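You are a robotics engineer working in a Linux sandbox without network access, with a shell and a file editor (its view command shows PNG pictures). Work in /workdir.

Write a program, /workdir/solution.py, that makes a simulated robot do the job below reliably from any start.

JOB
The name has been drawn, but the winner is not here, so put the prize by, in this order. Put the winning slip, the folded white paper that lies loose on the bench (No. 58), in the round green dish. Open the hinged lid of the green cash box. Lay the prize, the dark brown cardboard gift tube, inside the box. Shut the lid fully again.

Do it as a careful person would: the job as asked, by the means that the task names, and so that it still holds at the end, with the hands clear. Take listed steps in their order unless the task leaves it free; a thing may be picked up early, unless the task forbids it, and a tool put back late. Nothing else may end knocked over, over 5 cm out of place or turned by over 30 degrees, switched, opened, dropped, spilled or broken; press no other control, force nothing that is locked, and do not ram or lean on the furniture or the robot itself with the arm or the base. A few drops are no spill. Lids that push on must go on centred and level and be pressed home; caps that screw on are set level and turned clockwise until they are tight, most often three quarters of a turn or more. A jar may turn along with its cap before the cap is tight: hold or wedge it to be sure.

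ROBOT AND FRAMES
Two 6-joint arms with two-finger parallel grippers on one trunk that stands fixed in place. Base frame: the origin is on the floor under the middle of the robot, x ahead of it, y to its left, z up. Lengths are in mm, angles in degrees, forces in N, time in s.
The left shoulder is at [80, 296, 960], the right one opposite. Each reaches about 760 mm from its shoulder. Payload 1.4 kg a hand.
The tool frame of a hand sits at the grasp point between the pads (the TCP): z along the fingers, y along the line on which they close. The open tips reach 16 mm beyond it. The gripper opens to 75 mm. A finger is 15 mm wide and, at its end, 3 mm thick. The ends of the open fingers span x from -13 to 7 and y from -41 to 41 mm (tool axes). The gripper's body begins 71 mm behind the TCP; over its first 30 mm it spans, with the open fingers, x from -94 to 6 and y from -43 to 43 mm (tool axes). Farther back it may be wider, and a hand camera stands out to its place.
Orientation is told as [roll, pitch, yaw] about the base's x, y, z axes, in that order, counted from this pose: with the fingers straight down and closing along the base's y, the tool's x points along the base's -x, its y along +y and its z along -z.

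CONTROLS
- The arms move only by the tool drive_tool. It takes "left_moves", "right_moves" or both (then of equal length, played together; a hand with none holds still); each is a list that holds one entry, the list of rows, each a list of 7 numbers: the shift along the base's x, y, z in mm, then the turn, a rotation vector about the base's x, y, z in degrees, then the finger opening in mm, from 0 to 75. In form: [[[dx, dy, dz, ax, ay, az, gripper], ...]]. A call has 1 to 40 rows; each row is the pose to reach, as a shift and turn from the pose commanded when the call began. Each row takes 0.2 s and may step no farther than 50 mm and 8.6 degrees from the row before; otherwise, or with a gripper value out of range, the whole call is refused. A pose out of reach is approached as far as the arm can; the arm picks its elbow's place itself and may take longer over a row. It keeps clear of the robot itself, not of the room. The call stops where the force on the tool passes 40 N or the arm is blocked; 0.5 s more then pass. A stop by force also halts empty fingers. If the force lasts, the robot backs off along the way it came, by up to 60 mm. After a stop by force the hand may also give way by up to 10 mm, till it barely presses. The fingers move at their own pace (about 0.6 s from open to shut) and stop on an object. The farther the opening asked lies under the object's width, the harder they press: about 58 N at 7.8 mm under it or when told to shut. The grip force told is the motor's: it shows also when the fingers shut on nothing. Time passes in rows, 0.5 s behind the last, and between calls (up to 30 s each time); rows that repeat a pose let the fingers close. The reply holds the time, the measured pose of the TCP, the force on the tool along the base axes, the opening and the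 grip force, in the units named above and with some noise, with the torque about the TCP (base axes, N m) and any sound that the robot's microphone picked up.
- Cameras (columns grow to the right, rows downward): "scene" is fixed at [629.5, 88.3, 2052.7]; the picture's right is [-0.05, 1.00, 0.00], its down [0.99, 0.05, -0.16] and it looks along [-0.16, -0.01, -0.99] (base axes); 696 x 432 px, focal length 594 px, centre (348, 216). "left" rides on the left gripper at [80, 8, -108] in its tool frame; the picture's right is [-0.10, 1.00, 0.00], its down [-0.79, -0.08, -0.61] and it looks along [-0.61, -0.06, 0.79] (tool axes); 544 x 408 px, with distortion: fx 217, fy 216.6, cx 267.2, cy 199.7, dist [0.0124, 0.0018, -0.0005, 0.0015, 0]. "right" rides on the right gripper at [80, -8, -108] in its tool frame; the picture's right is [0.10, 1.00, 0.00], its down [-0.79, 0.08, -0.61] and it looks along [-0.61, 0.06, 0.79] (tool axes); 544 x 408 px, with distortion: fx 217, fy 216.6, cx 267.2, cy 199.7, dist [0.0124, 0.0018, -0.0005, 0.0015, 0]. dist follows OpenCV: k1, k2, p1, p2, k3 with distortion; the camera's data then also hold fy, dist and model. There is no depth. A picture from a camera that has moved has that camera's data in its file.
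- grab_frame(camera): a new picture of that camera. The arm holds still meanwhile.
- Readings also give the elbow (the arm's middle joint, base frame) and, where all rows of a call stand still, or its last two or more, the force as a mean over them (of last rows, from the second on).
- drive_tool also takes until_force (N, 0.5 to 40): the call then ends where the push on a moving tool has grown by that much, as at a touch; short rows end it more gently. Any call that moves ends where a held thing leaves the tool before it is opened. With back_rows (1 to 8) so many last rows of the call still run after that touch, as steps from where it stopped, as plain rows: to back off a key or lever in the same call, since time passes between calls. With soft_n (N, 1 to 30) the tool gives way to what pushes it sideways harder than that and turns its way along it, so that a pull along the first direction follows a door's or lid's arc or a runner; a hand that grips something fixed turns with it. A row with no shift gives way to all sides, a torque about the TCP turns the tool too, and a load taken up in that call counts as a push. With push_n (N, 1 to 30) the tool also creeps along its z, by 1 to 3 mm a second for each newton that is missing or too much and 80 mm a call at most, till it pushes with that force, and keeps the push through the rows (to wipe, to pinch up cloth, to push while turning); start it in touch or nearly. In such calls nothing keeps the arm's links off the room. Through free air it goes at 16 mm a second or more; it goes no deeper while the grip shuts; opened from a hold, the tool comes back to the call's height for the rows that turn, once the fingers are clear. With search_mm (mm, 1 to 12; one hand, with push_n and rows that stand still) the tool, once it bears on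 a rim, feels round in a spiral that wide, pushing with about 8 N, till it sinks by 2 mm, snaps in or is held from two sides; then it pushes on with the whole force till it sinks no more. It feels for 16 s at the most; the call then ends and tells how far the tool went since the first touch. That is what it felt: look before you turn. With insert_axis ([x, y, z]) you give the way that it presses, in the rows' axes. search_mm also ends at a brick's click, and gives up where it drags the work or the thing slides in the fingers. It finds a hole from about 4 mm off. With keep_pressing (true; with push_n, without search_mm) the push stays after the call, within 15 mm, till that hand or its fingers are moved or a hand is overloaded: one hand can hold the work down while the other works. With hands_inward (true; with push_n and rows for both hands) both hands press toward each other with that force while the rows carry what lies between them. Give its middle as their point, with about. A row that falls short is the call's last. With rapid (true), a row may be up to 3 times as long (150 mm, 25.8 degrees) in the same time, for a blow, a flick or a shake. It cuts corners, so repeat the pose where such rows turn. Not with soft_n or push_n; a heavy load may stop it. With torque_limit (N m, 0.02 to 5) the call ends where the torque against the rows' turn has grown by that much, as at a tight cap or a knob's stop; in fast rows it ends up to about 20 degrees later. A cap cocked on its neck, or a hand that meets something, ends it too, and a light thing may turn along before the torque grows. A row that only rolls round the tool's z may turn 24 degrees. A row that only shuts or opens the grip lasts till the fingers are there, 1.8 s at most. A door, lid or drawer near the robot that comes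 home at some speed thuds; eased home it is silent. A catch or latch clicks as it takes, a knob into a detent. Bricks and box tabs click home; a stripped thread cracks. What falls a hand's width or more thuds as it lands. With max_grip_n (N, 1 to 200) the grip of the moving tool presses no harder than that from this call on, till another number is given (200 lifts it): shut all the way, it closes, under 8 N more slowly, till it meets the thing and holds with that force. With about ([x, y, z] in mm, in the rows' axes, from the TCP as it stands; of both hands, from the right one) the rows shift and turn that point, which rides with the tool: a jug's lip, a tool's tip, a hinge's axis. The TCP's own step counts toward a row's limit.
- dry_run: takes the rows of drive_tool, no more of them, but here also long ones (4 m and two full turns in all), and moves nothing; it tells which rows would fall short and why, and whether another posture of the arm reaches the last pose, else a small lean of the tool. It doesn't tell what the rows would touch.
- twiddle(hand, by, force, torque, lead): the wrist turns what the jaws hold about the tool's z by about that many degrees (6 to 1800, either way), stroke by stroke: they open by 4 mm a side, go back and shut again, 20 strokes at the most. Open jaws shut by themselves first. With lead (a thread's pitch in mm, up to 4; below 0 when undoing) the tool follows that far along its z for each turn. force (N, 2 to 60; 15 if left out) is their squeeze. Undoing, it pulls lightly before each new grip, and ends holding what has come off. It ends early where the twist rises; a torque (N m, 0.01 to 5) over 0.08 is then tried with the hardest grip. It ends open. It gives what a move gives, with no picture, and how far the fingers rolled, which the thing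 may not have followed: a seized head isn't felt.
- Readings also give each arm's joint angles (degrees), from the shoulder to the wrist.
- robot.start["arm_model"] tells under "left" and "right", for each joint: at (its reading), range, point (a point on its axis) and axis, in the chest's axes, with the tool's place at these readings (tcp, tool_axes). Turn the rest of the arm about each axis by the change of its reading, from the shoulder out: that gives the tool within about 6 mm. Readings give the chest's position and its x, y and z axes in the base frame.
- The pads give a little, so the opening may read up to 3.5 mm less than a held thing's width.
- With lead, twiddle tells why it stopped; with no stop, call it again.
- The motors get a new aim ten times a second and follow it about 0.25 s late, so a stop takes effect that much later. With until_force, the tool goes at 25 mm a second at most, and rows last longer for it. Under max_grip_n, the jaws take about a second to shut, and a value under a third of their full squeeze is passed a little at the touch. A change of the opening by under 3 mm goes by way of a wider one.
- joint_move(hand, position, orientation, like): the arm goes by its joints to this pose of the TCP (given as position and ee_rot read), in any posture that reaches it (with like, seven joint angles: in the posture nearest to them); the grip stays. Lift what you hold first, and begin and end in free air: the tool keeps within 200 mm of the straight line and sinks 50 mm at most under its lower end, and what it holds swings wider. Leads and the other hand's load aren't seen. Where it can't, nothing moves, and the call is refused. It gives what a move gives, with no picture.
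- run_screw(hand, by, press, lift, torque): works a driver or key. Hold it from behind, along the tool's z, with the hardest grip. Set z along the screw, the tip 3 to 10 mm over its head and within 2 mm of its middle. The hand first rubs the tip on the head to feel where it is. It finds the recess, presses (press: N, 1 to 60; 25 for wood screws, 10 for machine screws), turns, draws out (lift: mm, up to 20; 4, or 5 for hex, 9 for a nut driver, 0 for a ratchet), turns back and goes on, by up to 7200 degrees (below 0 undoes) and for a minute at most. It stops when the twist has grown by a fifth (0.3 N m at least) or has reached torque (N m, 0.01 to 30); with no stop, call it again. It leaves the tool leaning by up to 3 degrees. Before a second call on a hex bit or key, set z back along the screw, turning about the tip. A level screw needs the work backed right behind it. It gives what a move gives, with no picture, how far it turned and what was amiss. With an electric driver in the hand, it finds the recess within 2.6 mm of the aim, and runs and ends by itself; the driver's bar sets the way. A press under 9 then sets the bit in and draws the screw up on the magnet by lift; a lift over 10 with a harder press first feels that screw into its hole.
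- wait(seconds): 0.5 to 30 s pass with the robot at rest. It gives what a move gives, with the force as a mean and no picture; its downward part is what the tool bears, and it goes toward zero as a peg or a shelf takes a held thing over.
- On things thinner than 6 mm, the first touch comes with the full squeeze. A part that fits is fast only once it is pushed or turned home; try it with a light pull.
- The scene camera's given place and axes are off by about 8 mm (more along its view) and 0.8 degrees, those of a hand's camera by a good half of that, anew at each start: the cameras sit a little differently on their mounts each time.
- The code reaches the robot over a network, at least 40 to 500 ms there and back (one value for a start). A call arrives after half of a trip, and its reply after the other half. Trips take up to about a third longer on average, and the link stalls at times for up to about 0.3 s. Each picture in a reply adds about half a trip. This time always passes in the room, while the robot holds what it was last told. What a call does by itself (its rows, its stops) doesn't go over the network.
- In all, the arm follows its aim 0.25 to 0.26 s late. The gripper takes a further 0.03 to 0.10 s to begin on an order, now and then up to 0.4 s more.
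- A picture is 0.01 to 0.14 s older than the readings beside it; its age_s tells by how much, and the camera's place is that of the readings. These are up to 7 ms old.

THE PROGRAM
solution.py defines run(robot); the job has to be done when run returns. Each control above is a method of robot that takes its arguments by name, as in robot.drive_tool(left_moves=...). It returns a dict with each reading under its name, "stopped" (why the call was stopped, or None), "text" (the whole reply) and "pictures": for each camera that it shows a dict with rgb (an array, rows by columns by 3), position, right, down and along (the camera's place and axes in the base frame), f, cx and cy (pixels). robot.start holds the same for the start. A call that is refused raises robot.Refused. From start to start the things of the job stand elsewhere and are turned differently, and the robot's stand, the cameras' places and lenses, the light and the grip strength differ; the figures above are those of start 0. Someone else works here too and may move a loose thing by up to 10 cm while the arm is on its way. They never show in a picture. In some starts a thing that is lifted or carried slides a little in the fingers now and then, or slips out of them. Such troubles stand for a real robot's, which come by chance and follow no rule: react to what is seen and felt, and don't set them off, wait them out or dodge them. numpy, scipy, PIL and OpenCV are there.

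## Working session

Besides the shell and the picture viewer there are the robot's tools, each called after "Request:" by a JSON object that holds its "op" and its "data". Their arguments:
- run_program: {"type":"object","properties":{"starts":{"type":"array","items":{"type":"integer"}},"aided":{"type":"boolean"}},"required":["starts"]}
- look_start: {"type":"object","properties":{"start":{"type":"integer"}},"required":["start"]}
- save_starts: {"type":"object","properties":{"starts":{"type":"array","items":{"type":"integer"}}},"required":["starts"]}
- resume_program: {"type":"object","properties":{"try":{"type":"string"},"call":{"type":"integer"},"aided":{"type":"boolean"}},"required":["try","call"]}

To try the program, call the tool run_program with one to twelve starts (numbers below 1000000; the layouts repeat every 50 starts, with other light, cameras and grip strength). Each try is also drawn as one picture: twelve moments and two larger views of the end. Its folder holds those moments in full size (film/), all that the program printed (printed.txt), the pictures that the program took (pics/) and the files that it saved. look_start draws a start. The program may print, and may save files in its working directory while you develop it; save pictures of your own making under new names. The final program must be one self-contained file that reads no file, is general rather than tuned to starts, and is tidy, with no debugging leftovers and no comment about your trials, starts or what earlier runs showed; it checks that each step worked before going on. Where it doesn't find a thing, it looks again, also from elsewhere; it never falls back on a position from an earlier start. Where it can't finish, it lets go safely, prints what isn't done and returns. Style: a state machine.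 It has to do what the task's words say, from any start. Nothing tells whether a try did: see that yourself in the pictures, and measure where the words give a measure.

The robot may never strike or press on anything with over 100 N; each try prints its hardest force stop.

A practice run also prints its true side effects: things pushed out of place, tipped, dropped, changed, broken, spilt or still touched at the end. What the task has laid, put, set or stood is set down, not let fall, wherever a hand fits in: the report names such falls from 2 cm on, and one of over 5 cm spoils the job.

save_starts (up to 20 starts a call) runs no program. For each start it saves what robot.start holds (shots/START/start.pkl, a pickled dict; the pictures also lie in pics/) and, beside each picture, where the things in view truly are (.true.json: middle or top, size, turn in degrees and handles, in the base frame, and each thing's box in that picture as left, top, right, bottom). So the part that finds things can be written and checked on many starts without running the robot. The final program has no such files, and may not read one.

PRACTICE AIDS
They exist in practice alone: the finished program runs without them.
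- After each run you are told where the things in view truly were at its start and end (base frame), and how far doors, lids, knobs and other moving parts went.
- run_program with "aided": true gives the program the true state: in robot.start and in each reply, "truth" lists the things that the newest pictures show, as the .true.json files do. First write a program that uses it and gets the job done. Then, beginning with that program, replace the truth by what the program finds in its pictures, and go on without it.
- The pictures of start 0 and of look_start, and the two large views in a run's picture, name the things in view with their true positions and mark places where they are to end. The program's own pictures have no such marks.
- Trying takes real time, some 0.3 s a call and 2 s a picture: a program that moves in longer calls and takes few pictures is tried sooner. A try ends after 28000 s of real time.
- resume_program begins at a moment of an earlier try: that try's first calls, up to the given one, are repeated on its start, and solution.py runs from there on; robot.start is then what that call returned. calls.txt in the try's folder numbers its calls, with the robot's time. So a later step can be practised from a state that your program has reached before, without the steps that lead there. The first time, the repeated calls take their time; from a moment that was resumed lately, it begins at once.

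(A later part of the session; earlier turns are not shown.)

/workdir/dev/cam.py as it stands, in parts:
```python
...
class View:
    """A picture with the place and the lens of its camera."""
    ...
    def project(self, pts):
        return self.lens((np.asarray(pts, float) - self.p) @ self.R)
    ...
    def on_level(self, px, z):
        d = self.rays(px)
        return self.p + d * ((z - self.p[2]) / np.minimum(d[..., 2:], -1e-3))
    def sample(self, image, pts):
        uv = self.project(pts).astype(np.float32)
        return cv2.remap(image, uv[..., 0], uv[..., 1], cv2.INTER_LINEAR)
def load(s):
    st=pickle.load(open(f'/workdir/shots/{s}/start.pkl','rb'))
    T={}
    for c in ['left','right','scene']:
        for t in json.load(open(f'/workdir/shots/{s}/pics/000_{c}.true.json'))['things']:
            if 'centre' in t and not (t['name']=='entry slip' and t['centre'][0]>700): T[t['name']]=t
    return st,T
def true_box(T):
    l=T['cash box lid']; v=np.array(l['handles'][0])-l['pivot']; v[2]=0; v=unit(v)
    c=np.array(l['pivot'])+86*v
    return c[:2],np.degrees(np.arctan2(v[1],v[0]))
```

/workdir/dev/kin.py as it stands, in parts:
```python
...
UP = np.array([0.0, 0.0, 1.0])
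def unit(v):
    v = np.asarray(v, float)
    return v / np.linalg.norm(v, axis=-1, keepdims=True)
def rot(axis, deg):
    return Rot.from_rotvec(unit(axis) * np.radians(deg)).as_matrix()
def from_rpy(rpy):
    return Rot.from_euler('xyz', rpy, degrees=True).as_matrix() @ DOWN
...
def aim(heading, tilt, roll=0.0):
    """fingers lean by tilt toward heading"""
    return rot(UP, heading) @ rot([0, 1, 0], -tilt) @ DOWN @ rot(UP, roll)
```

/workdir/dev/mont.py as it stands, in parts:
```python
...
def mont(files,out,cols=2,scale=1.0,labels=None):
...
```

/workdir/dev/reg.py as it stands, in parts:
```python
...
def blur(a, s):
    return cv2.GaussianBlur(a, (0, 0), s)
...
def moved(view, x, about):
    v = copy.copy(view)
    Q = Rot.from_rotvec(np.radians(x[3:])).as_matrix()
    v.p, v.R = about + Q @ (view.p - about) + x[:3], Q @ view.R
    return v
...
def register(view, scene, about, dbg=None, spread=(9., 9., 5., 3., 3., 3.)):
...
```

View /workdir/dev/m1.png

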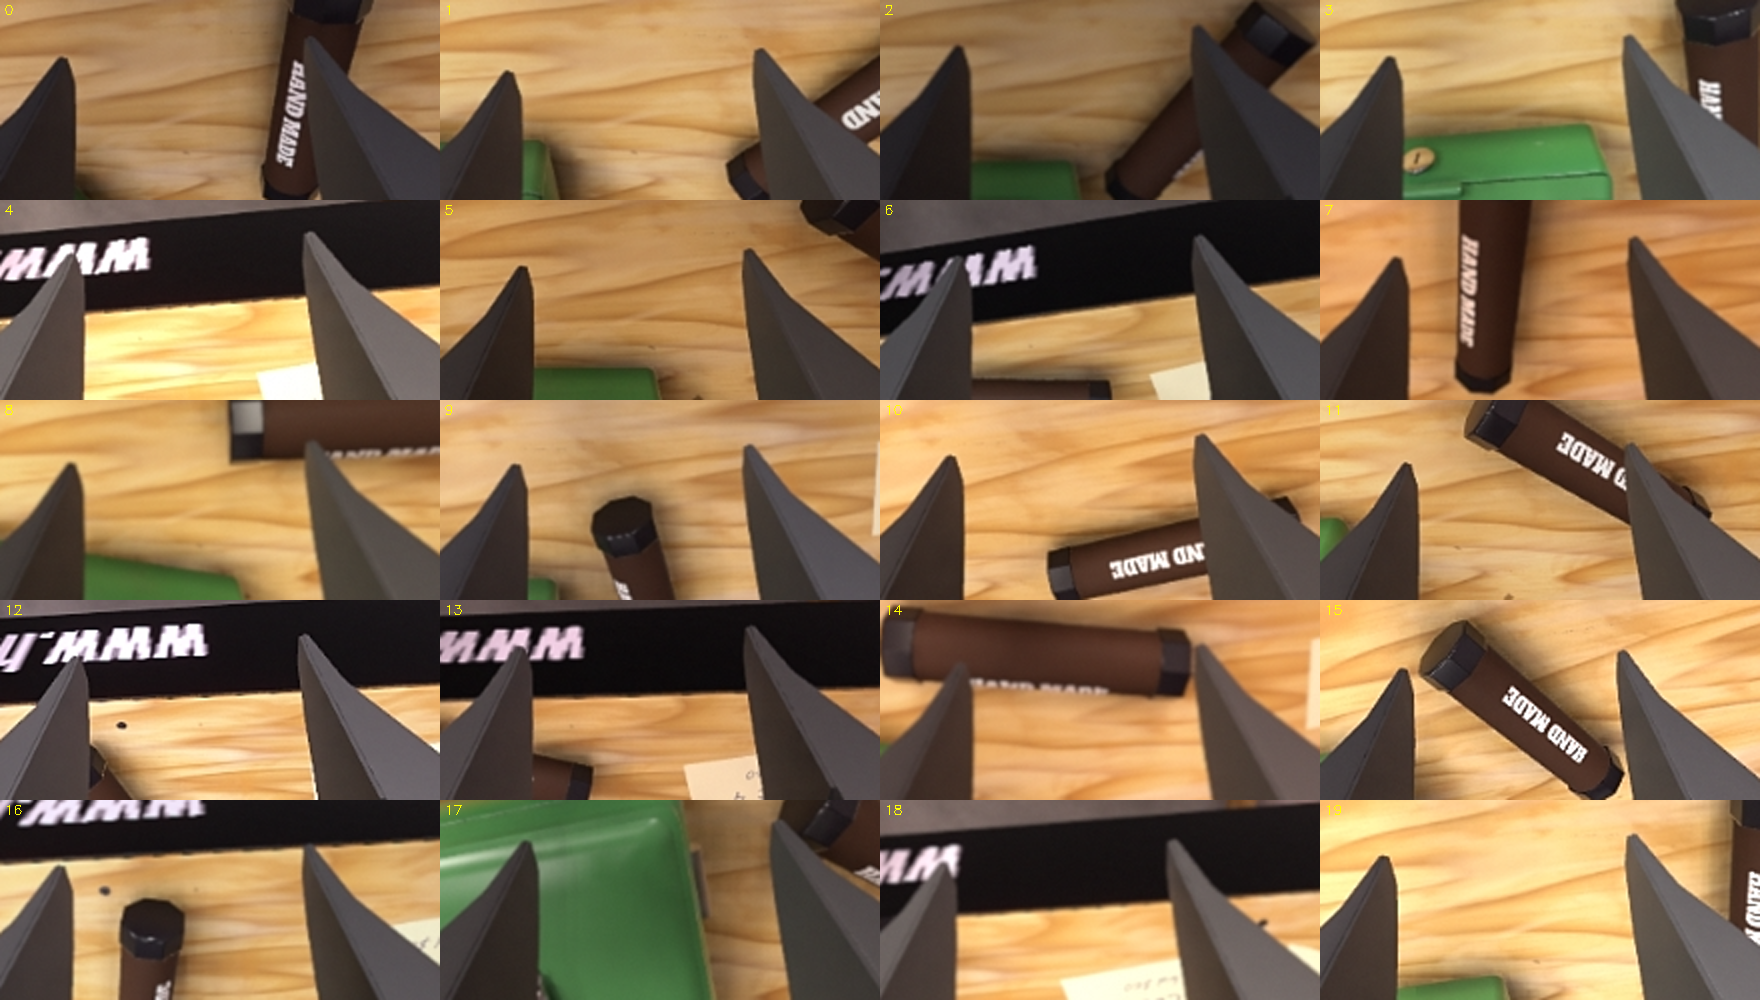

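```bash
cd /workdir; cat > dev/fing.py <<'E'
from box import *
FINGER_EDGE = np.array([[-24, 37.5, -12], [-13, 37.5, 4], [-4, 37.5, 14], [6, 38.3, 15], [6, 40.4, 15], [6, 42.8, 1], [6, 45.4, -12], [6, 49.8, -24]])
def find_mount(view, p, R, dbg=None):
    pts, tan = [], []
    for side in (1, -1):
        line = FINGER_EDGE * [1, side, 1]
        for a, b in zip(line, line[1:]):
            for t in np.linspace(0.15, 0.85, 5):
                pts.append(a + t * (b - a)); tan.append(unit(b - a))
    pts = p + np.array(pts) @ R.T
    n = unit(view.project(pts + np.array(tan) @ R.T) - view.project(pts))[:, ::-1] * [1, -1]
    img = blur(np.sqrt(view.rgb.astype(np.float32)), 0.9)
    gx, gy = cv2.Sobel(img, -1, 1, 0) / 8, cv2.Sobel(img, -1, 0, 1) / 8
    best = np.zeros(3)
    for reach, step in ((12, 1.0), (1.2, 0.2)):
        g = np.arange(-reach, reach + .01, step)
        S = best + np.stack(np.meshgrid(g, g, g), -1).reshape(-1, 3)
        P = pts[None] - (S @ R.T)[:, None]
        a, b = view.sample(gx, P), view.sample(gy, P)
        across = np.linalg.norm(a * n[:, :1] + b * n[:, 1:], axis=-1)
        along = np.linalg.norm(a * n[:, 1:] - b * n[:, :1], axis=-1)
        score = np.sqrt(np.maximum(across - along, 0)).mean(1)
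        best = S[score.argmax()]
    if dbg is not None:
        im = cv2.resize(view.rgb[..., ::-1], None, fx=4, fy=4, interpolation=cv2.INTER_CUBIC)
        for q in view.project(pts - R @ best) * 4 + 1.5: cv2.circle(im, tuple(int(round(a)) for a in q), 1, (0, 0, 255), -1)
        dbg.append(im[600:1000, 680:1560])
    return best, score.max()
E
cat > dev/t4.py <<'E'
import sys; sys.path.insert(0,'dev')
from fing import *; from mont import mont; from zoom import zoom
np.set_printoptions(precision=2,suppress=True,linewidth=200)
ims=[]
for h in('left','right'):
  C=[]
  for s in range(50):
    st,T=load(s); v=View(st['pictures'][h]); p=np.array(st[h+'_position']); R=from_rpy(st[h+'_ee_rot'])
    t=time.time(); m,q=find_mount(v,p,R,ims if s in (7,8,1,19) else None); C.append([*m,q])
  C=np.array(C); print(h,C.mean(0),C.std(0),C.min(0),C.max(0),time.time()-t)
L=pickle.load(open('runs/004_start14/log.pkl','rb'))
for i,(tag,r) in enumerate(L):
    if tag=='go': last=r
    if tag in('left','right') and last[tag+'_opening']>70: print(i,tag,find_mount(View(r['pictures'][tag]),np.array(last[tag+'_position']),from_rpy(last[tag+'_ee_rot'])))
mont(ims,'dev/m1.png',2,1)
E
python3 dev/t4.py
```

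```text
left [ 0.13  0.02 -0.57  1.27] [4.02 2.74 5.04 0.18] [-9.6  -6.6  -9.2   0.92] [ 9.6   6.2  10.8   1.67] 0.21847152709960938
right [-0.37  0.07  1.01  1.27] [3.98 2.91 4.64 0.2 ] [ -7.6   -4.8  -10.8    0.87] [ 7.4   7.8  10.6   1.63] 0.21071624755859375
1 left (array([-0.4,  1.2, -0.6]), np.float64(1.1973853460859998))
3 left (array([-0.6,  1.2, -1. ]), np.float64(1.0031514108161137))
6 left (array([-0.8,  1.4, -0.6]), np.float64(0.8852622031189138))
10 right (array([ 5.6, -3.2,  1.2]), np.float64(1.544343933337816))
13 right (array([ 5.6, -3.2,  1.2]), np.float64(1.5387439989638987))
15 right (array([ 5.6, -3. ,  1.2]), np.float64(1.5505186922560004))
17 right (array([ 5.4, -3. ,  1.4]), np.float64(1.5442049974059286))
20 right (array([ 5.6, -3. ,  1.2]), np.float64(1.5487481152347762))
23 right (array([ 5.6, -3. ,  1.2]), np.float64(1.5502445201401212))
35 right (array([ 5.8, -3.2,  1.2]), np.float64(1.2932936815627405))
37 right (array([ 5.6, -3.2,  1.4]), np.float64(1.4143941473114547))
40 left (array([-0.2,  1.2, -0.4]), np.float64(1.0894346912244777))
```

View /workdir/dev/m1.png

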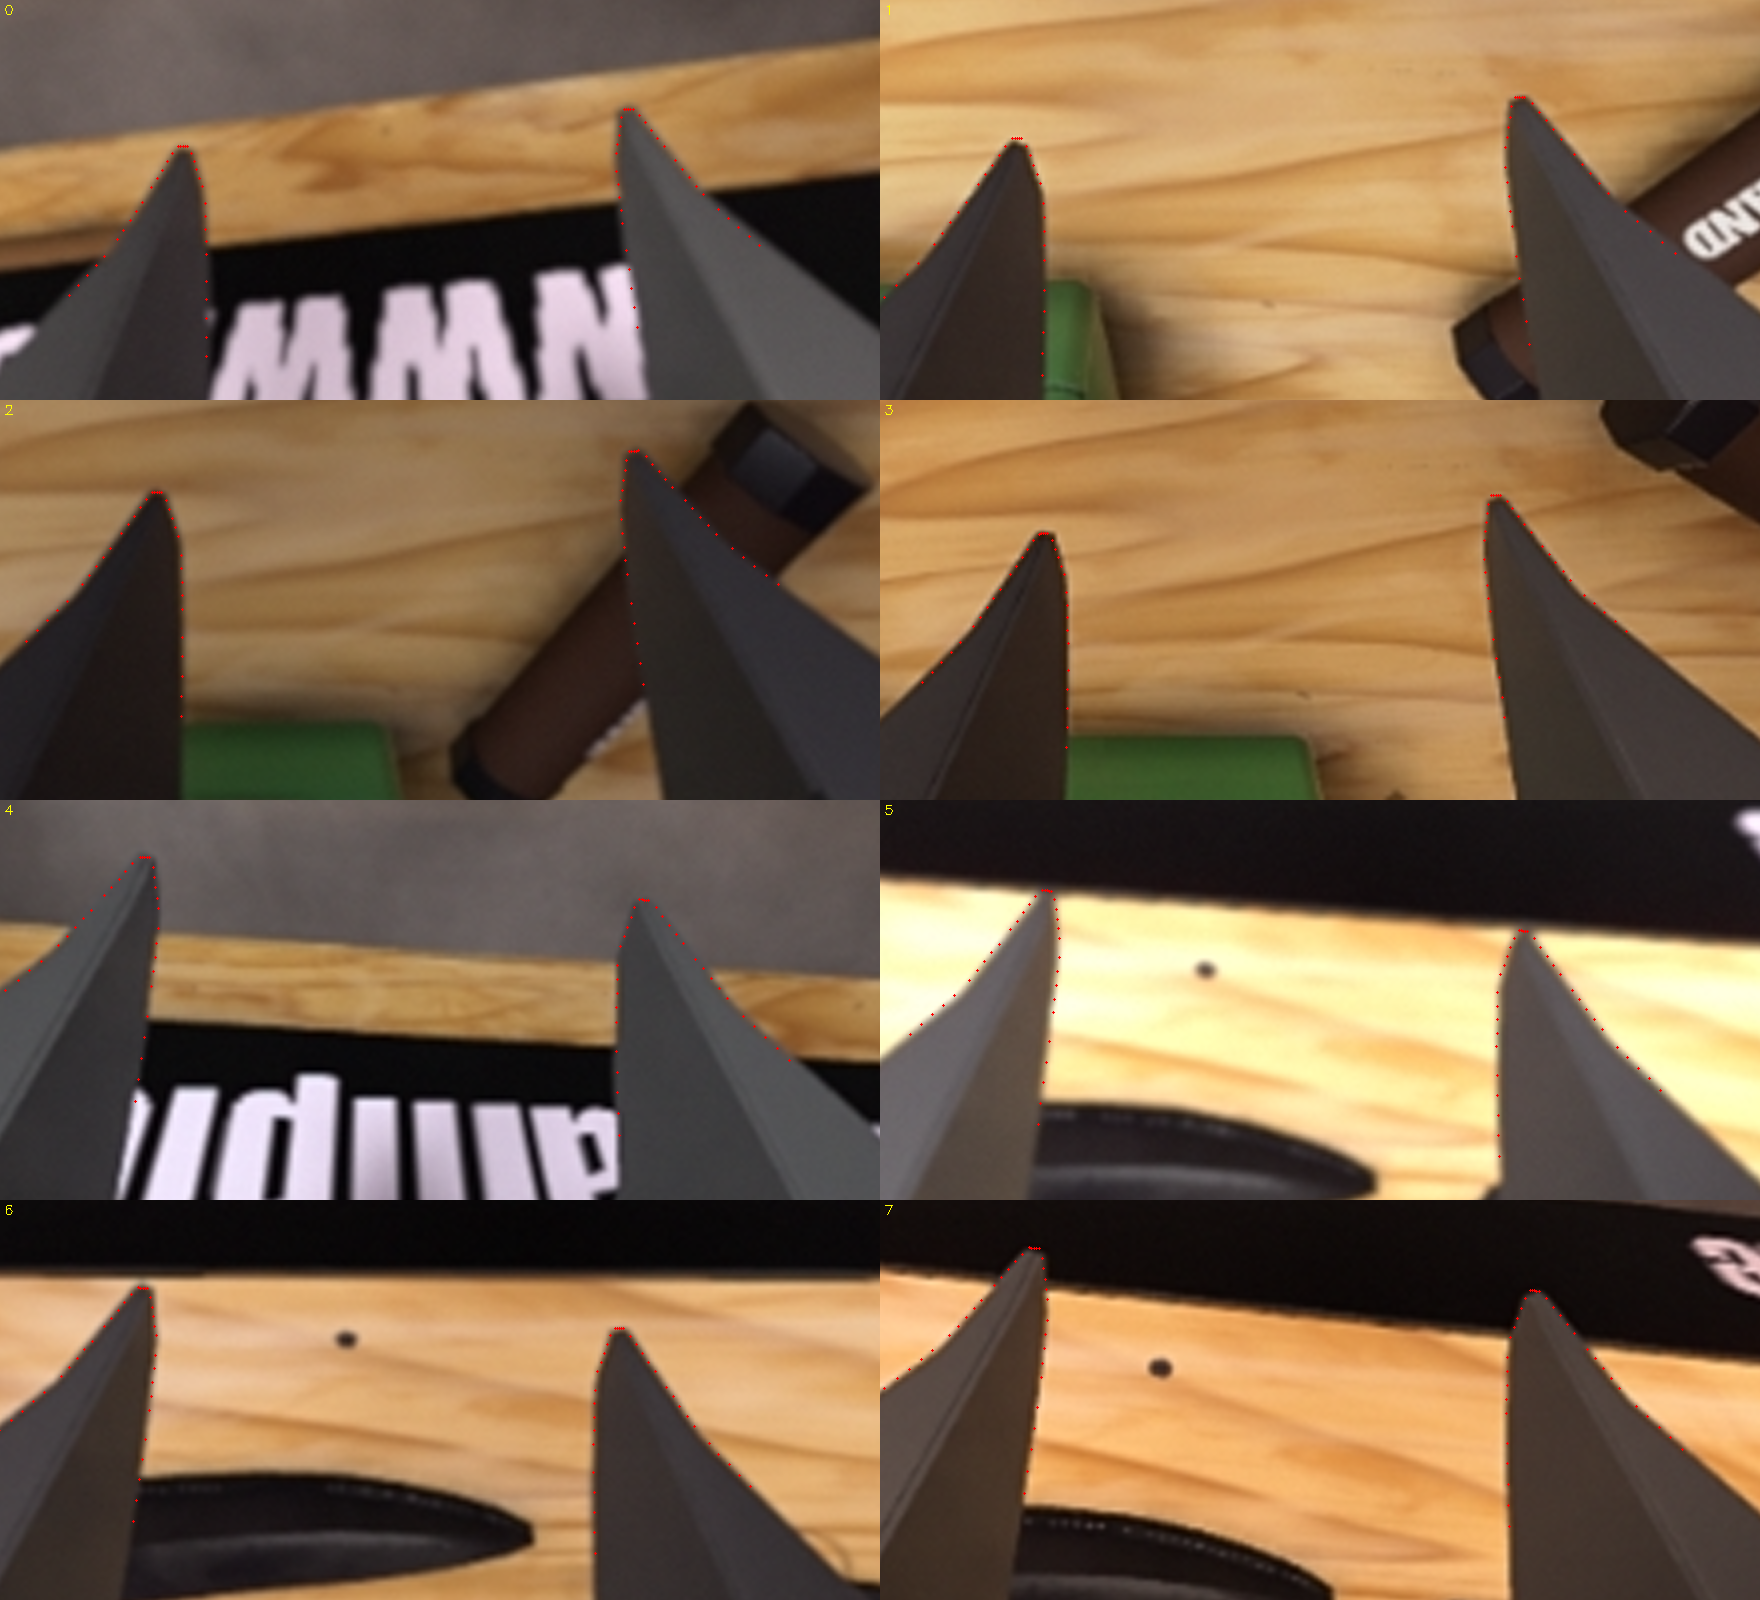

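```bash
cd /workdir; cat > dev/box.py <<'E'
from reg import *
def greenness(rgb):
    r, g, b = cv2.split(rgb.astype(np.float32))
    return blur(g - r, 0.6)
def green_mask(rgb):
    r, g, b = cv2.split(blur(rgb.astype(np.float32), 0.8))
    return (g - r > 3 + 0.04 * g) & (g > b)
def ring(a, b, z, r=9.0):
    t = np.radians([0, 30, 60, 90])
    q = np.stack([a - r + r * np.cos(t), b - r + r * np.sin(t), 0 * t + z], 1)
    return np.vstack([q * [i, j, 1] for i in (1, -1) for j in (1, -1)])
BODY = np.vstack([ring(77, 118, 911), ring(83, 124, 963)])
LID = np.vstack([ring(83, 124, 964), ring(81, 122, 985), ring(71, 112, 991), ring(53, 94, 992)])
HINGE = np.array([-86.0, 0.0, 964.0])
def edges(view, pts, G, reach):
    uv = view.project(pts)
    hull = cv2.convexHull(uv.astype(np.float32), returnPoints=False)[:, 0]
    W, N = [], []
    for i, j in zip(hull, np.roll(hull, -1)):
        d = uv[j] - uv[i]; L = np.linalg.norm(d)
        for t in (np.arange(int(min(L, 600) / 3)) + 0.5) / max(1, int(min(L, 600) / 3)):
            w = np.zeros(len(pts)); w[i] = 1 - t; w[j] = t
            W.append(w); N.append([d[1] / L, -d[0] / L])
    W, N = np.array(W), np.array(N); c = view.project(W @ pts)
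    s = np.arange(-reach, reach + .1, .25)
    q = (c[:, None] + N[:, None] * s[:, None]).astype(np.float32)
    prof = cv2.remap(G, q[..., 0], q[..., 1], cv2.INTER_CUBIC, borderValue=np.nan)
    d = prof[:, :-8] - prof[:, 8:]
    k = np.nan_to_num(d).argmax(1)
    ok = np.isfinite(prof).all(1) & (prof[:, 0] > 8) & (prof[:, -1] < 0)
    return W[ok], N[ok], (c + N * s[k + 4][:, None])[ok]
def place(x, pts):
    return np.asarray(pts, float) @ rot(UP, x[2]).T + [x[0], x[1], 0]
def fit_box(view, x, reach=6):
    S = np.vstack([BODY, LID]); G = greenness(view.rgb); x0 = np.array(x, float)
    for it in range(3):
        W, N, t = edges(view, place(x, S), G, reach)
        x = least_squares(lambda z: np.r_[((view.project(W @ place(z, S)) - t) * N).sum(1), (z - x0) * .1], x, loss='soft_l1', f_scale=.5).x
    return x
def tab_side(view, x):
    img = view.rgb.astype(np.float32)
    u = np.arange(-108., 109, 2); v = np.arange(80., 95)
    out = []
    for s in (1, -1):
        g = np.stack(np.meshgrid(v * s, u, [967.]), -1)[:, :, 0]
        a = np.sqrt(view.sample(img, place(x, g)))
        au = abs(u); plain = ((au > 38) & (au < 46)) | (au > 97)
        A = np.stack([u * 0 + 1, u], 1); flat = a.reshape(len(u), -1)
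        d = flat - A @ np.linalg.lstsq(A[plain], flat[plain], rcond=None)[0]
        e = lambda m: np.sqrt((d[m].mean(0) ** 2).mean())
        out.append(e(au < 29) - min(e((u > 54) & (u < 86)), e((u < -54) & (u > -86))))
    return out[0] - out[1]
def find_box(view):
    m = ndimage.binary_fill_holes(green_mask(view.rgb))
    lab, n = ndimage.label(ndimage.binary_opening(m, iterations=3))
    k = np.argmax(np.bincount(lab.ravel())[1:]) + 1
    P = view.on_level(np.argwhere(lab == k)[:, ::-1], 975)[:, :2]
    c, size, a = cv2.minAreaRect(P.astype(np.float32))
    x = fit_box(view, [*c, a + (90 if size[0] > size[1] else 0)])
    t = tab_side(view, x)
    if t < 0: x[2] += 180
    return x, abs(t)
E
cat > dev/t5.py <<'E'
import sys; sys.path.insert(0,'dev')
from fing import *
np.set_printoptions(precision=1,suppress=True,linewidth=200)
o=[]
for s in range(50):
    st,T=load(s); x,t=find_box(View(st['pictures']['scene'])); c,a=true_box(T)
    o.append(f'{s} {x[:2]-c} {(x[2]-a+180)%360-180:.1f} {t:.2f}')
print(' | '.join(o))
E
python3 dev/t5.py
cat > dev/drv.py <<'E'
from fing import *
np.set_printoptions(precision=1, suppress=True, linewidth=200)
class Bot:
    def __init__(s, robot):
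        s.r = robot; s.last = robot.start; s.log = [('start', robot.start)]; s.n = 0
        s.x = {h: np.zeros(6) for h in ('left', 'right')}
        s.mount = {h: find_mount(View(robot.start['pictures'][h]), *s.read(h))[0] for h in s.x}
    def take(s, rep, tag=''):
        s.last = rep; s.n += 1
        s.log.append((tag, rep))
        return rep
    def save(s):
        pickle.dump(s.log, open('log.pkl', 'wb'))
    def read(s, h):
        return np.array(s.last[h + '_position']), from_rpy(s.last[h + '_ee_rot'])
    def pose(s, h):
        p, R = s.read(h); x = s.x[h]
        return p + x[:3], Rot.from_rotvec(x[3:], degrees=True).as_matrix() @ R
    def rows(s, h, way, step=35, turn=7, hold=0):
        p0, R0 = s.pose(h); rows = []; pa, Ra = p0, R0
        for p, R, g in way:
            p = np.asarray(p, float)
            rv = Rot.from_matrix(R @ Ra.T).as_rotvec()
            n = max(1, int(np.ceil(max(np.linalg.norm(p - pa) / step, np.degrees(np.linalg.norm(rv)) / turn))))
            for i in range(1, n + 1):
                pi = pa + (p - pa) * i / n; Ri = Rot.from_rotvec(rv * i / n).as_matrix() @ Ra
                rows.append((pi, Ri, g))
            pa, Ra = p, R
        return rows + [rows[-1]] * hold
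    def go(s, h, way, step=35, turn=7, hold=0, **kw):
        rows = s.rows(h, way, step, turn, hold)
        p0, R0 = s.pose(h); Q = Rot.from_rotvec(s.x[h][3:], degrees=True).as_matrix()
        for k in range(0, len(rows), 40):
            part = rows[k:k + 40]
            m = [[*map(float, p - p0), *map(float, Q.T @ Rot.from_matrix(R @ R0.T).as_rotvec(degrees=True)), float(g)] for p, R, g in part]
            rep = s.take(s.r.drive_tool(**{h + '_moves': [m]}, **kw), 'go')
            p0, R0 = part[-1][:2]
            if rep['stopped']: break
        p, R = s.pose(h)
        extra = [l for l in rep['text'].split('\n') if not l.startswith(('t:', 'left_', 'right_', 'chest', 'left joints', 'right joints'))]
        print(s.n, h, 't', rep['t'], 'aim', np.round(rows[-1][0]), 'err', np.round(p - rows[-1][0], 1), np.round(Rot.from_matrix(R @ rows[-1][1].T).as_rotvec(degrees=True), 1),
              'F', rep[h + '_force'], 'open', rep[h + '_opening'], rep[h + '_grasp_force'], 'q', np.delete(rep[h + '_joint angles'], 2).round(), rep['stopped'] or '', extra or '')
        return rep
    def grab(s, cam):
        rep = s.r.grab_frame(camera=cam); s.n += 1
        s.log.append((cam, rep))
        lid = [t for t in rep.get('truth', []) if t['name'] == 'cash box lid'] if isinstance(rep.get('truth'), list) else []
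        print(s.n, 'grab', cam, [(t.get('now'), t.get('pivot'), t.get('axis')) for t in lid])
        return View(rep['pictures'][cam])
    def fix(s, h, use=True):
        v = s.grab(h); p, R = s.read(h); v.p = v.p + R @ s.mount[h]
        res = register(v, s.scene, p)
        print('   fix', res)
        if use and res and res[1] > 0.7: s.x[h] = res[0]
        return moved(v, s.x[h], p)
def lid_frame(x, a):
    B = rot(UP, x[2])
    return place(x, HINGE), B @ rot([0, 1, 0], -a)
HANDLE = np.array([86., 0, 35.5]); TIP = np.array([2., 0, 10])
E
cat > dev/e2.py <<'E'
def run(robot):
    b = Bot(robot); h = 'left'
    try:
        p, R = b.pose(h)
        b.go(h, [(p + [-20, 0, 120], R, 75), ([250, 480, 1080], aim(40, 25), 75)], hold=1)
        b.scene = b.grab('scene'); x, t = find_box(b.scene); print(x, t)
        G = lid_frame(x, 0)[1].T @ aim(x[2] + 90, 35)
        def at(a, back=0, g=0, turn=None):
            o, L = lid_frame(x, a); R = lid_frame(x, a if turn is None else turn)[1] @ G
            return (o + L @ (HANDLE + [0, 0, back]) - R @ TIP, R, g)
        b.go(h, [at(0, 60, 75)], hold=2); v = b.fix(h); print(fit_box(v, x, 8))
        b.go(h, [at(0, 20, 35)], hold=2); v = b.fix(h); print(fit_box(v, x, 8))
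        b.go(h, [at(0, 3, 35)], step=8, hold=1); b.go(h, [at(0, 0, 35)], step=8, hold=1); b.grab(h)
        b.go(h, [at(0, -3, 35)], step=8, hold=1);
        b.go(h, [(*b.pose(h), 0)], hold=3); b.grab(h)
        for a0, a1 in ((0, 15),):
            b.go(h, [at(a) for a in np.arange(a0 + 3, a1 + 1, 3)], hold=2); b.fix(h, False); b.grab('scene')
            b.go(h, [(*b.pose(h), 35)], hold=5); b.grab(h)
    finally:
        b.save()
E
cat > dev/mk.sh <<'E'
cd /workdir; (echo "import copy, json"; cat dev/kin.py dev/cam.py dev/reg.py dev/box.py dev/fing.py dev/drv.py $1) | grep -v -E '^from (kin|cam|reg|box|fing) import' > solution.py
E
sh dev/mk.sh dev/e2.py
```

```text
0 [20.7 -4.6] 0.5 3.37 | 1 [-16.5  -3.8] -0.2 0.81 | 2 [-12.9  16. ] 0.5 2.07 | 3 [5.6 0.8] 0.6 2.43 | 4 [ 7.9 -8.2] 0.2 1.54 | 5 [-3.4 13.5] 0.0 2.44 | 6 [  9.8 -15.7] -0.7 2.32 | 7 [0.9 7.8] 0.0 0.80 | 8 [-7.7 16.4] 0.0 2.44 | 9 [-1.1  3.9] -0.5 3.20 | 10 [-0.4  4. ] 0.2 2.08 | 11 [14.9 -9.1] -0.3 2.18 | 12 [ 4.4 -3.7] 0.1 3.24 | 13 [ 18.5 -12.6] -0.1 1.86 | 14 [  6.6 -14.7] 0.1 1.96 | 15 [ 2.3 -1.9] -0.9 3.39 | 16 [-4.6  7.6] 0.1 0.13 | 17 [-10.   11.4] -0.4 2.94 | 18 [-21.7   5.8] 0.1 1.90 | 19 [  1.  -11.6] 0.2 1.41 | 20 [-8.7  3.7] 0.3 1.59 | 21 [-1.4  5.4] 0.0 1.29 | 22 [-6.5 -5.5] -0.4 2.84 | 23 [-1.5  0.5] 0.2 0.67 | 24 [-6.3 -2. ] 0.3 0.58 | 25 [8.5 4.1] 0.3 1.73 | 26 [-27.3   2. ] 0.3 0.67 | 27 [-10.7  12.6] 0.9 2.68 | 28 [  1.3 -18.9] -0.2 1.91 | 29 [ 1.7 -5.7] -0.1 1.21 | 30 [ -1.1 -15.8] -0.1 1.07 | 31 [-8.1  8. ] 0.4 3.17 | 32 [10.1 11.9] -0.7 0.64 | 33 [ 9.1 -5.2] 0.5 1.67 | 34 [17.9 34.9] -0.7 0.59 | 35 [1.5 3.8] 0.6 0.77 | 36 [-8.7 10.4] -0.0 2.19 | 37 [-1.4 -6.7] 0.0 0.54 | 38 [20.6  1.7] 1.3 0.98 | 39 [ -2.4 -15.5] -1.0 0.26 | 40 [-0.5 13. ] 0.3 0.57 | 41 [ -8.1 -25.5] -0.7 2.69 | 42 [23.7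 -3.9] -0.3 2.38 | 43 [12.4  1.8] -0.3 1.42 | 44 [ 2.7 -2.2] -0.4 1.57 | 45 [-16.3  -0.7] 0.4 1.41 | 46 [ -2.5 -19.6] 0.8 1.88 | 47 [ 0.2 17.3] -0.1 2.11 | 48 [-3.8 18.9] -0.5 1.44 | 49 [-0.6  2.5] 0.9 3.07
```

Request:
{"op": "run_program", "data": {"starts": [2], "aided": true}}

```text
start 2: the program ran to its end; ended at 25 s after 17 calls; force stops 0; side effects: none; picture: runs/005_start2/film.png
truly, at the start (base frame, mm): entry slip middle [432.0, -30.0, 918.0], its own corners [[408.0, -35.0, 910.0], [420.0, -40.0, 939.0], [429.0, -15.0, 939.0], [417.0, -11.0, 910.0]], 61% lying open; green dish middle [510.0, -120.0, 922.0], turned -90.0 degrees; cash box lid middle [486.0, 133.0, 986.0], turned to -0.0 degrees (shut 0.0, open 105.0); gift tube middle [494.0, 336.0, 930.0], turned 175.0 degrees; narrow sheath middle [505.0, -304.0, 919.0], turned -99.0 degrees; yellow note middle [450.0, 600.0, 910.0], its own corners [[404.0, 645.0, 910.0], [422.0, 542.0, 910.0], [497.0, 555.0, 910.0], [478.0, 658.0, 910.0]], 100% lying open; yellow note middle [596.0, -274.0, 919.0], its own corners [[561.0, -228.0, 910.0], [570.0, -327.0, 910.0], [631.0, -322.0, 910.0], [622.0, -222.0, 910.0]], 94% lying open; cash box middle [486.0, 135.0, 936.0], turned -5.0 degrees; short sheath middle [653.0, -299.0, 918.0], turned 99.0 degrees; yellow note middle [646.0, -126.0, 910.0], its own corners [[618.0, -68.0, 910.0], [600.0, -171.0, 910.0], [674.0, -184.0, 910.0], [693.0, -81.0, 911.0]], 100% lying open; curved sheath middle [474.0, -580.0, 926.0], turned -79.0 degrees; russet sheath middle [645.0, -534.0, 919.0], turned -90.0 degrees
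truly, at the end (base frame, mm): entry slip middle [432.0, -30.0, 918.0], its own corners [[408.0, -35.0, 910.0], [420.0, -40.0, 939.0], [429.0, -15.0, 939.0], [417.0, -11.0, 910.0]], 61% lying open; green dish middle [510.0, -120.0, 922.0], turned -90.0 degrees; cash box lid middle [486.0, 133.0, 986.0], turned to -0.0 degrees (shut 0.0, open 105.0); gift tube middle [494.0, 336.0, 930.0], turned 175.0 degrees; cash box middle [486.0, 135.0, 936.0], turned -4.0 degrees; narrow sheath middle [505.0, -304.0, 919.0], turned -99.0 degrees; yellow note middle [596.0, -274.0, 919.0], its own corners [[561.0, -228.0, 910.0], [570.0, -327.0, 910.0], [631.0, -322.0, 910.0], [622.0, -222.0, 910.0]], 94% lying open; yellow note middle [710.0, -37.0, 910.0], its own corners [[683.0, 15.0, 910.0], [687.0, -90.0, 910.0], [738.0, -89.0, 911.0], [734.0, 16.0, 910.0]], 100% lying open; yellow note middle [646.0, -126.0, 910.0], its own corners [[618.0, -68.0, 910.0], [600.0, -171.0, 910.0], [674.0, -184.0, 910.0], [693.0, -81.0, 911.0]], 100% lying open; short sheath middle [653.0, -299.0, 918.0], turned 99.0 degrees; curved sheath middle [474.0, -580.0, 926.0], turned -79.0 degrees; moulded sheath middle [861.0, 177.0, 920.0], turned 111.0 degrees; stoneware crock middle [895.0, -5.0, 1005.0], turned -98.0 degrees; russet sheath middle [645.0, -534.0, 919.0], turned -90.0 degrees
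truly, parts that move: cash box lid turns from 0 (shut) to 105 (open) degrees: -0 at the start, -0 to 8.6 on the way, -0 at the end
1 left t 3.6 aim [ 250.  480. 1080.] err [-2.2  0.  -4.3] [-0.7  1.4 -0.1] F [0.7, -1.0, -2.4] open 75.1 0.0 q [-44. -11.  93.  75.  89.  -4.]  
2 grab scene [(-0.0, [493.0, 221.0, 964.0], [-1.0, 0.08, 0.0])]
[473.2 151.3 265.8] 2.1067973200056214
3 left t 7.8 aim [ 469.  152. 1069.] err [-3.6  3.9  2.8] [-0.7 -1.   0.3] F [-4.9, 2.1, -2.7] open 75.1 0.1 q [ 22.  15.  71.  59. 100.  15.]  
4 grab left [(-0.0, [493.0, 221.0, 964.0], [-1.0, 0.08, 0.0])]
   fix (array([-12.6,  13.9,   2.8,   1. ,  -3. ,  -0.1]), np.float32(0.82944244), 6639, array([0.7, 1.4, 0.9, 0.2, 0.2, 0.2]))
[472.  152.5 266.1]
5 left t 10.2 aim [ 469.  152. 1029.] err [5.3 1.4 3. ] [ 0.6 -0.5  0.1] F [-2.0, 1.8, 0.0] open 35.0 0.0 q [23. 22. 69. 57. 99. 16.]  
6 grab left [(-0.0, [493.0, 221.0, 964.0], [-1.0, 0.08, 0.0])]
   fix (array([-12. ,  14.7,   2.6,   1. ,  -3. ,  -0.2]), np.float32(0.8196682), 4133, array([0.8, 1.5, 0.8, 0.2, 0.2, 0.3]))
[490.3 151.4 265.9]
7 left t 12.5 aim [ 469.  152. 1012.] err [ 2.8 -3.1 -4.5] [ 0.3  0.4 -0.2] F [5.3, -1.4, 2.3] open 35.0 0.0 q [23. 22. 75. 52. 99. 17.]  
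8 left t 13.7 aim [ 469.  152. 1009.] err [ 0.2 -1.3  0.1] [-0.1  0.1 -0.1] F [4.8, -2.5, 1.8] open 35.0 0.0 q [23. 21. 77. 52. 99. 17.]  
9 grab left [(-0.0, [493.0, 221.0, 964.0], [-1.0, 0.08, 0.0])]
10 left t 15.5 aim [ 469.  152. 1006.] err [-0.7 -0.5  1.4] [-0.2 -0.1 -0.1] F [4.9, -2.4, 2.3] open 35.0 0.0 q [23. 20. 78. 51. 99. 17.]  
11 left t 17.4 aim [ 468.  151. 1007.] err [-0.2  2.   0. ] [ 0.4 -0.1  0.2] F [4.8, -1.8, 3.0] open 7.4 53.9 q [23. 20. 78. 51. 99. 17.]  
12 grab left [(-0.0, [493.0, 220.0, 964.0], [-1.0, 0.08, 0.0])]
13 left t 20.1 aim [ 470.  166. 1030.] err [-0.9 -4.1 -9. ] [0.  1.1 0. ] F [7.2, -3.0, -0.7] open 7.3 53.8 q [16. 17. 81. 48. 83. 19.]  
14 grab left [(8.5, [493.0, 221.0, 964.0], [-1.0, 0.08, 0.0])]
   fix (array([-12. ,   9.9,   1.6,   1.7,  -2.9,   0.4]), np.float32(0.7794826), 2631, array([2.6, 3.8, 3.2, 0.5, 0.5, 0.6]))
15 grab scene [(8.5, [493.0, 221.0, 964.0], [-1.0, 0.08, 0.0])]
16 left t 24.5 aim [ 469.  162. 1021.] err [-0.2 -1.3 -1.1] [ 0.2 -0.1 -0.1] F [0.4, -0.4, -0.5] open 35.4 0.0 q [16. 17. 81. 48. 83. 19.]  ['heard: click']
17 grab left [(-0.0, [493.0, 221.0, 964.0], [-1.0, 0.08, 0.0])]
```

```bash
cd /workdir; cat > dev/e2.py <<'E'
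def run(robot):
    b = Bot(robot); h = 'left'
    now = lambda: [t['now'] for t in b.log[-1][1]['truth'] if t['name'] == 'cash box lid'][0]
    try:
        p, R = b.pose(h)
        b.go(h, [(p + [-20, 0, 120], R, 75), ([250, 480, 1080], aim(40, 25), 75)], hold=1)
        b.scene = b.grab('scene'); x, t = find_box(b.scene); print(x, t)
        p, R = b.pose('right')
        b.go('right', [(p + [-20, 0, 120], R, 75), ([330, -150, 1080], aim(60, 35), 75)], hold=1)
        G = lid_frame(x, 0)[1].T @ aim(x[2] + 90, 45)
        def at(a, back=0, g=0, turn=None):
            o, L = lid_frame(x, a); R = lid_frame(x, a if turn is None else turn)[1] @ G
            return (o + L @ (HANDLE + [0, 0, back]) - R @ TIP, R, g)
        b.go(h, [at(0, 60, 75)], hold=2); v = b.fix(h)
        cur = 0
        for a1 in (40, 60, 75, 88, 100):
            b.go(h, [at(cur, 30, 35), at(cur, 10, 35)], hold=1); b.go(h, [at(cur, -1, 35)], step=8, hold=1)
            b.go(h, [at(cur, -3, 35)], step=8, hold=1);
            b.go(h, [(*b.pose(h), 0)], hold=3)
            b.go(h, [at(a) for a in np.arange(cur + 3, a1 + 1, 3)], hold=2); b.fix(h, False); b.grab('scene'); b.grab('right')
            b.go(h, [(*b.pose(h), 35)], hold=5); b.go(h, [at(a1, 35, 35)], hold=4); b.grab('scene'); cur = now()
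        b.grab('right')
    finally:
        b.save()
E
sh dev/mk.sh dev/e2.py
```

```text
(no output)
```

Request:
{"op": "run_program", "data": {"starts": [2], "aided": true}}

```text
start 2: the program crashed; ended at 96 s after 53 calls; force stops 0; side effects: cash box lid is still touched; picture: runs/006_start2/film.png
truly, at the start (base frame, mm): entry slip middle [432.0, -30.0, 918.0], its own corners [[408.0, -35.0, 910.0], [420.0, -40.0, 939.0], [429.0, -15.0, 939.0], [417.0, -11.0, 910.0]], 61% lying open; green dish middle [510.0, -120.0, 922.0], turned -90.0 degrees; cash box lid middle [486.0, 133.0, 986.0], turned to -0.0 degrees (shut 0.0, open 105.0); gift tube middle [494.0, 336.0, 930.0], turned 175.0 degrees; narrow sheath middle [505.0, -304.0, 919.0], turned -99.0 degrees; yellow note middle [450.0, 600.0, 910.0], its own corners [[404.0, 645.0, 910.0], [422.0, 542.0, 910.0], [497.0, 555.0, 910.0], [478.0, 658.0, 910.0]], 100% lying open; yellow note middle [596.0, -274.0, 919.0], its own corners [[561.0, -228.0, 910.0], [570.0, -327.0, 910.0], [631.0, -322.0, 910.0], [622.0, -222.0, 910.0]], 94% lying open; cash box middle [486.0, 135.0, 936.0], turned -5.0 degrees; short sheath middle [653.0, -299.0, 918.0], turned 99.0 degrees; yellow note middle [646.0, -126.0, 910.0], its own corners [[618.0, -68.0, 910.0], [600.0, -171.0, 910.0], [674.0, -184.0, 910.0], [693.0, -81.0, 911.0]], 100% lying open; curved sheath middle [474.0, -580.0, 926.0], turned -79.0 degrees; russet sheath middle [645.0, -534.0, 919.0], turned -90.0 degrees
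truly, at the end (base frame, mm): entry slip middle [432.0, -30.0, 918.0], its own corners [[408.0, -35.0, 910.0], [420.0, -40.0, 939.0], [429.0, -15.0, 939.0], [417.0, -11.0, 910.0]], 61% lying open; green dish middle [510.0, -120.0, 922.0], turned -90.0 degrees; cash box lid middle [490.0, 270.0, 1044.0], turned to 104.4 degrees (shut 0.0, open 105.0); gift tube middle [494.0, 336.0, 930.0], turned 175.0 degrees; cash box top [483.0, 141.0, 914.0], turned -3.0 degrees; cash box middle [483.0, 141.0, 936.0], turned -3.0 degrees; narrow sheath middle [505.0, -304.0, 919.0], turned -99.0 degrees; yellow note middle [596.0, -274.0, 919.0], its own corners [[561.0, -228.0, 910.0], [570.0, -327.0, 910.0], [631.0, -322.0, 910.0], [622.0, -222.0, 910.0]], 94% lying open; yellow note middle [646.0, -126.0, 910.0], its own corners [[618.0, -68.0, 910.0], [600.0, -171.0, 910.0], [674.0, -184.0, 910.0], [693.0, -81.0, 911.0]], 100% lying open; short sheath middle [653.0, -299.0, 918.0], turned 99.0 degrees; moulded sheath middle [861.0, 177.0, 920.0], turned 111.0 degrees; nylon sheath middle [853.0, 412.0, 921.0], turned 2.0 degrees; yellow note middle [710.0, -37.0, 910.0], its own corners [[683.0, 15.0, 910.0], [687.0, -90.0, 910.0], [738.0, -89.0, 911.0], [734.0, 16.0, 910.0]], 100% lying open; yellow note middle [751.0, -212.0, 920.0], its own corners [[699.0, -187.0, 910.0], [754.0, -270.0, 923.0], [803.0, -237.0, 928.0], [749.0, -154.0, 914.0]], 100% lying open
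truly, parts that move: cash box lid turns from 0 (shut) to 105 (open) degrees: -0 at the start, -0 to 105 on the way, 104.4 at the end
5  0.8] [-1.5  0.2  0.4] F [3.3, 0.4, 2.9] open 7.2 54.0 q [-18.  17. 123. -44.  23.  86.]  
44 grab left [(82.0, [488.0, 226.0, 964.0], [-1.0, 0.06, 0.0])]
   fix (array([-18.9,  12.1,   4.6,   1.1,  -2.7,   1.6]), np.float32(0.8122449), 7364, array([1.2, 1.3, 1.5, 0.4, 0.2, 0.4]))
45 grab scene [(82.1, [488.0, 226.0, 964.0], [-1.0, 0.06, 0.0])]
46 grab right [(82.1, [488.0, 226.0, 964.0], [-1.0, 0.06, 0.0])]
47 left t 87.7 aim [ 479.  276. 1053.] err [-1.6 -0.3  0.7] [ 1.  -1.8 -0.6] F [0.5, 0.2, 1.5] open 35.2 0.1 q [-18.  17. 123. -46.  22.  85.]  
48 left t 89.7 aim [ 479.  313. 1053.] err [-3.4  0.9 -8.4] [-0.1  1.3  0.6] F [-3.4, -0.2, 0.6] open 35.2 0.1 q [-24.  19. 120. -38.  18.  82.]  
49 grab scene [(104.8, [488.0, 226.0, 964.0], [-1.0, 0.06, 0.0])]
50 left t 91.5 aim [ 479.  311. 1033.] err [0.1 9.1 5.1] [ 5.7 -1.2 -1.1] F [0.0, -1.8, 2.5] open 35.5 0.2 q [-24.  33. 121. -84.  17. 118.]  ['left hand out of reach, approached as far as the arm can: row 3 (row 3: joint 6 at its end (1 is at the shoulder); short by 7.0 mm and 5.0 degrees)']
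51 left t 92.8 aim [ 479.  301. 1036.] err [ 1.2 14.8 -3.6] [ 4.5  0.3 -0.5] F [1.6, 1.6, -1.3] open 35.5 0.0 q [-23.  33. 123. -84.  19. 118.]  ['left hand out of reach, approached as far as the arm can: row 2 (row 2: joint 6 at its end (1 is at the shoulder); short by 5.0 mm and 3.0 degrees)']
52 left t 94.0 aim [ 478.  299. 1037.] err [ 1.8 10.6 -5.1] [3.6 1.  0.1] F [2.8, 2.4, -3.1] open 35.5 0.0 q [-22.  33. 124. -84.  20. 118.]  ['left hand out of reach, approached as far as the arm can: row 2 (row 2: joint 6 at its end (1 is at the shoulder); short by 5.0 mm and 2.0 degrees)']
53 left t 95.8 aim [ 480.  309. 1032.] err [0.  0.3 3.5] [-0.  -0.3  0.2] F [1.0, 1.1, -0.6] open 7.6 53.6 q [-22.  32. 124. -84.  20. 118.]  
Traceback (most recent call last):
  File "solution.py", line 326, in run
    b.go(h, [at(a) for a in np.arange(cur + 3, a1 + 1, 3)], hold=2); b.fix(h, False); b.grab('scene'); b.grab('right')
    ~~~~^^^^^^^^^^^^^^^^^^^^^^^^^^^^^^^^^^^^^^^^^^^^^^^^^^^^^^^^^^^
  File "solution.py", line 278, in go
    rows = s.rows(h, way, step, turn, hold)
  File "solution.py", line 276, in rows
    return rows + [rows[-1]] * hold
                   ~~~~^^^^
IndexError: list index out of range
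```

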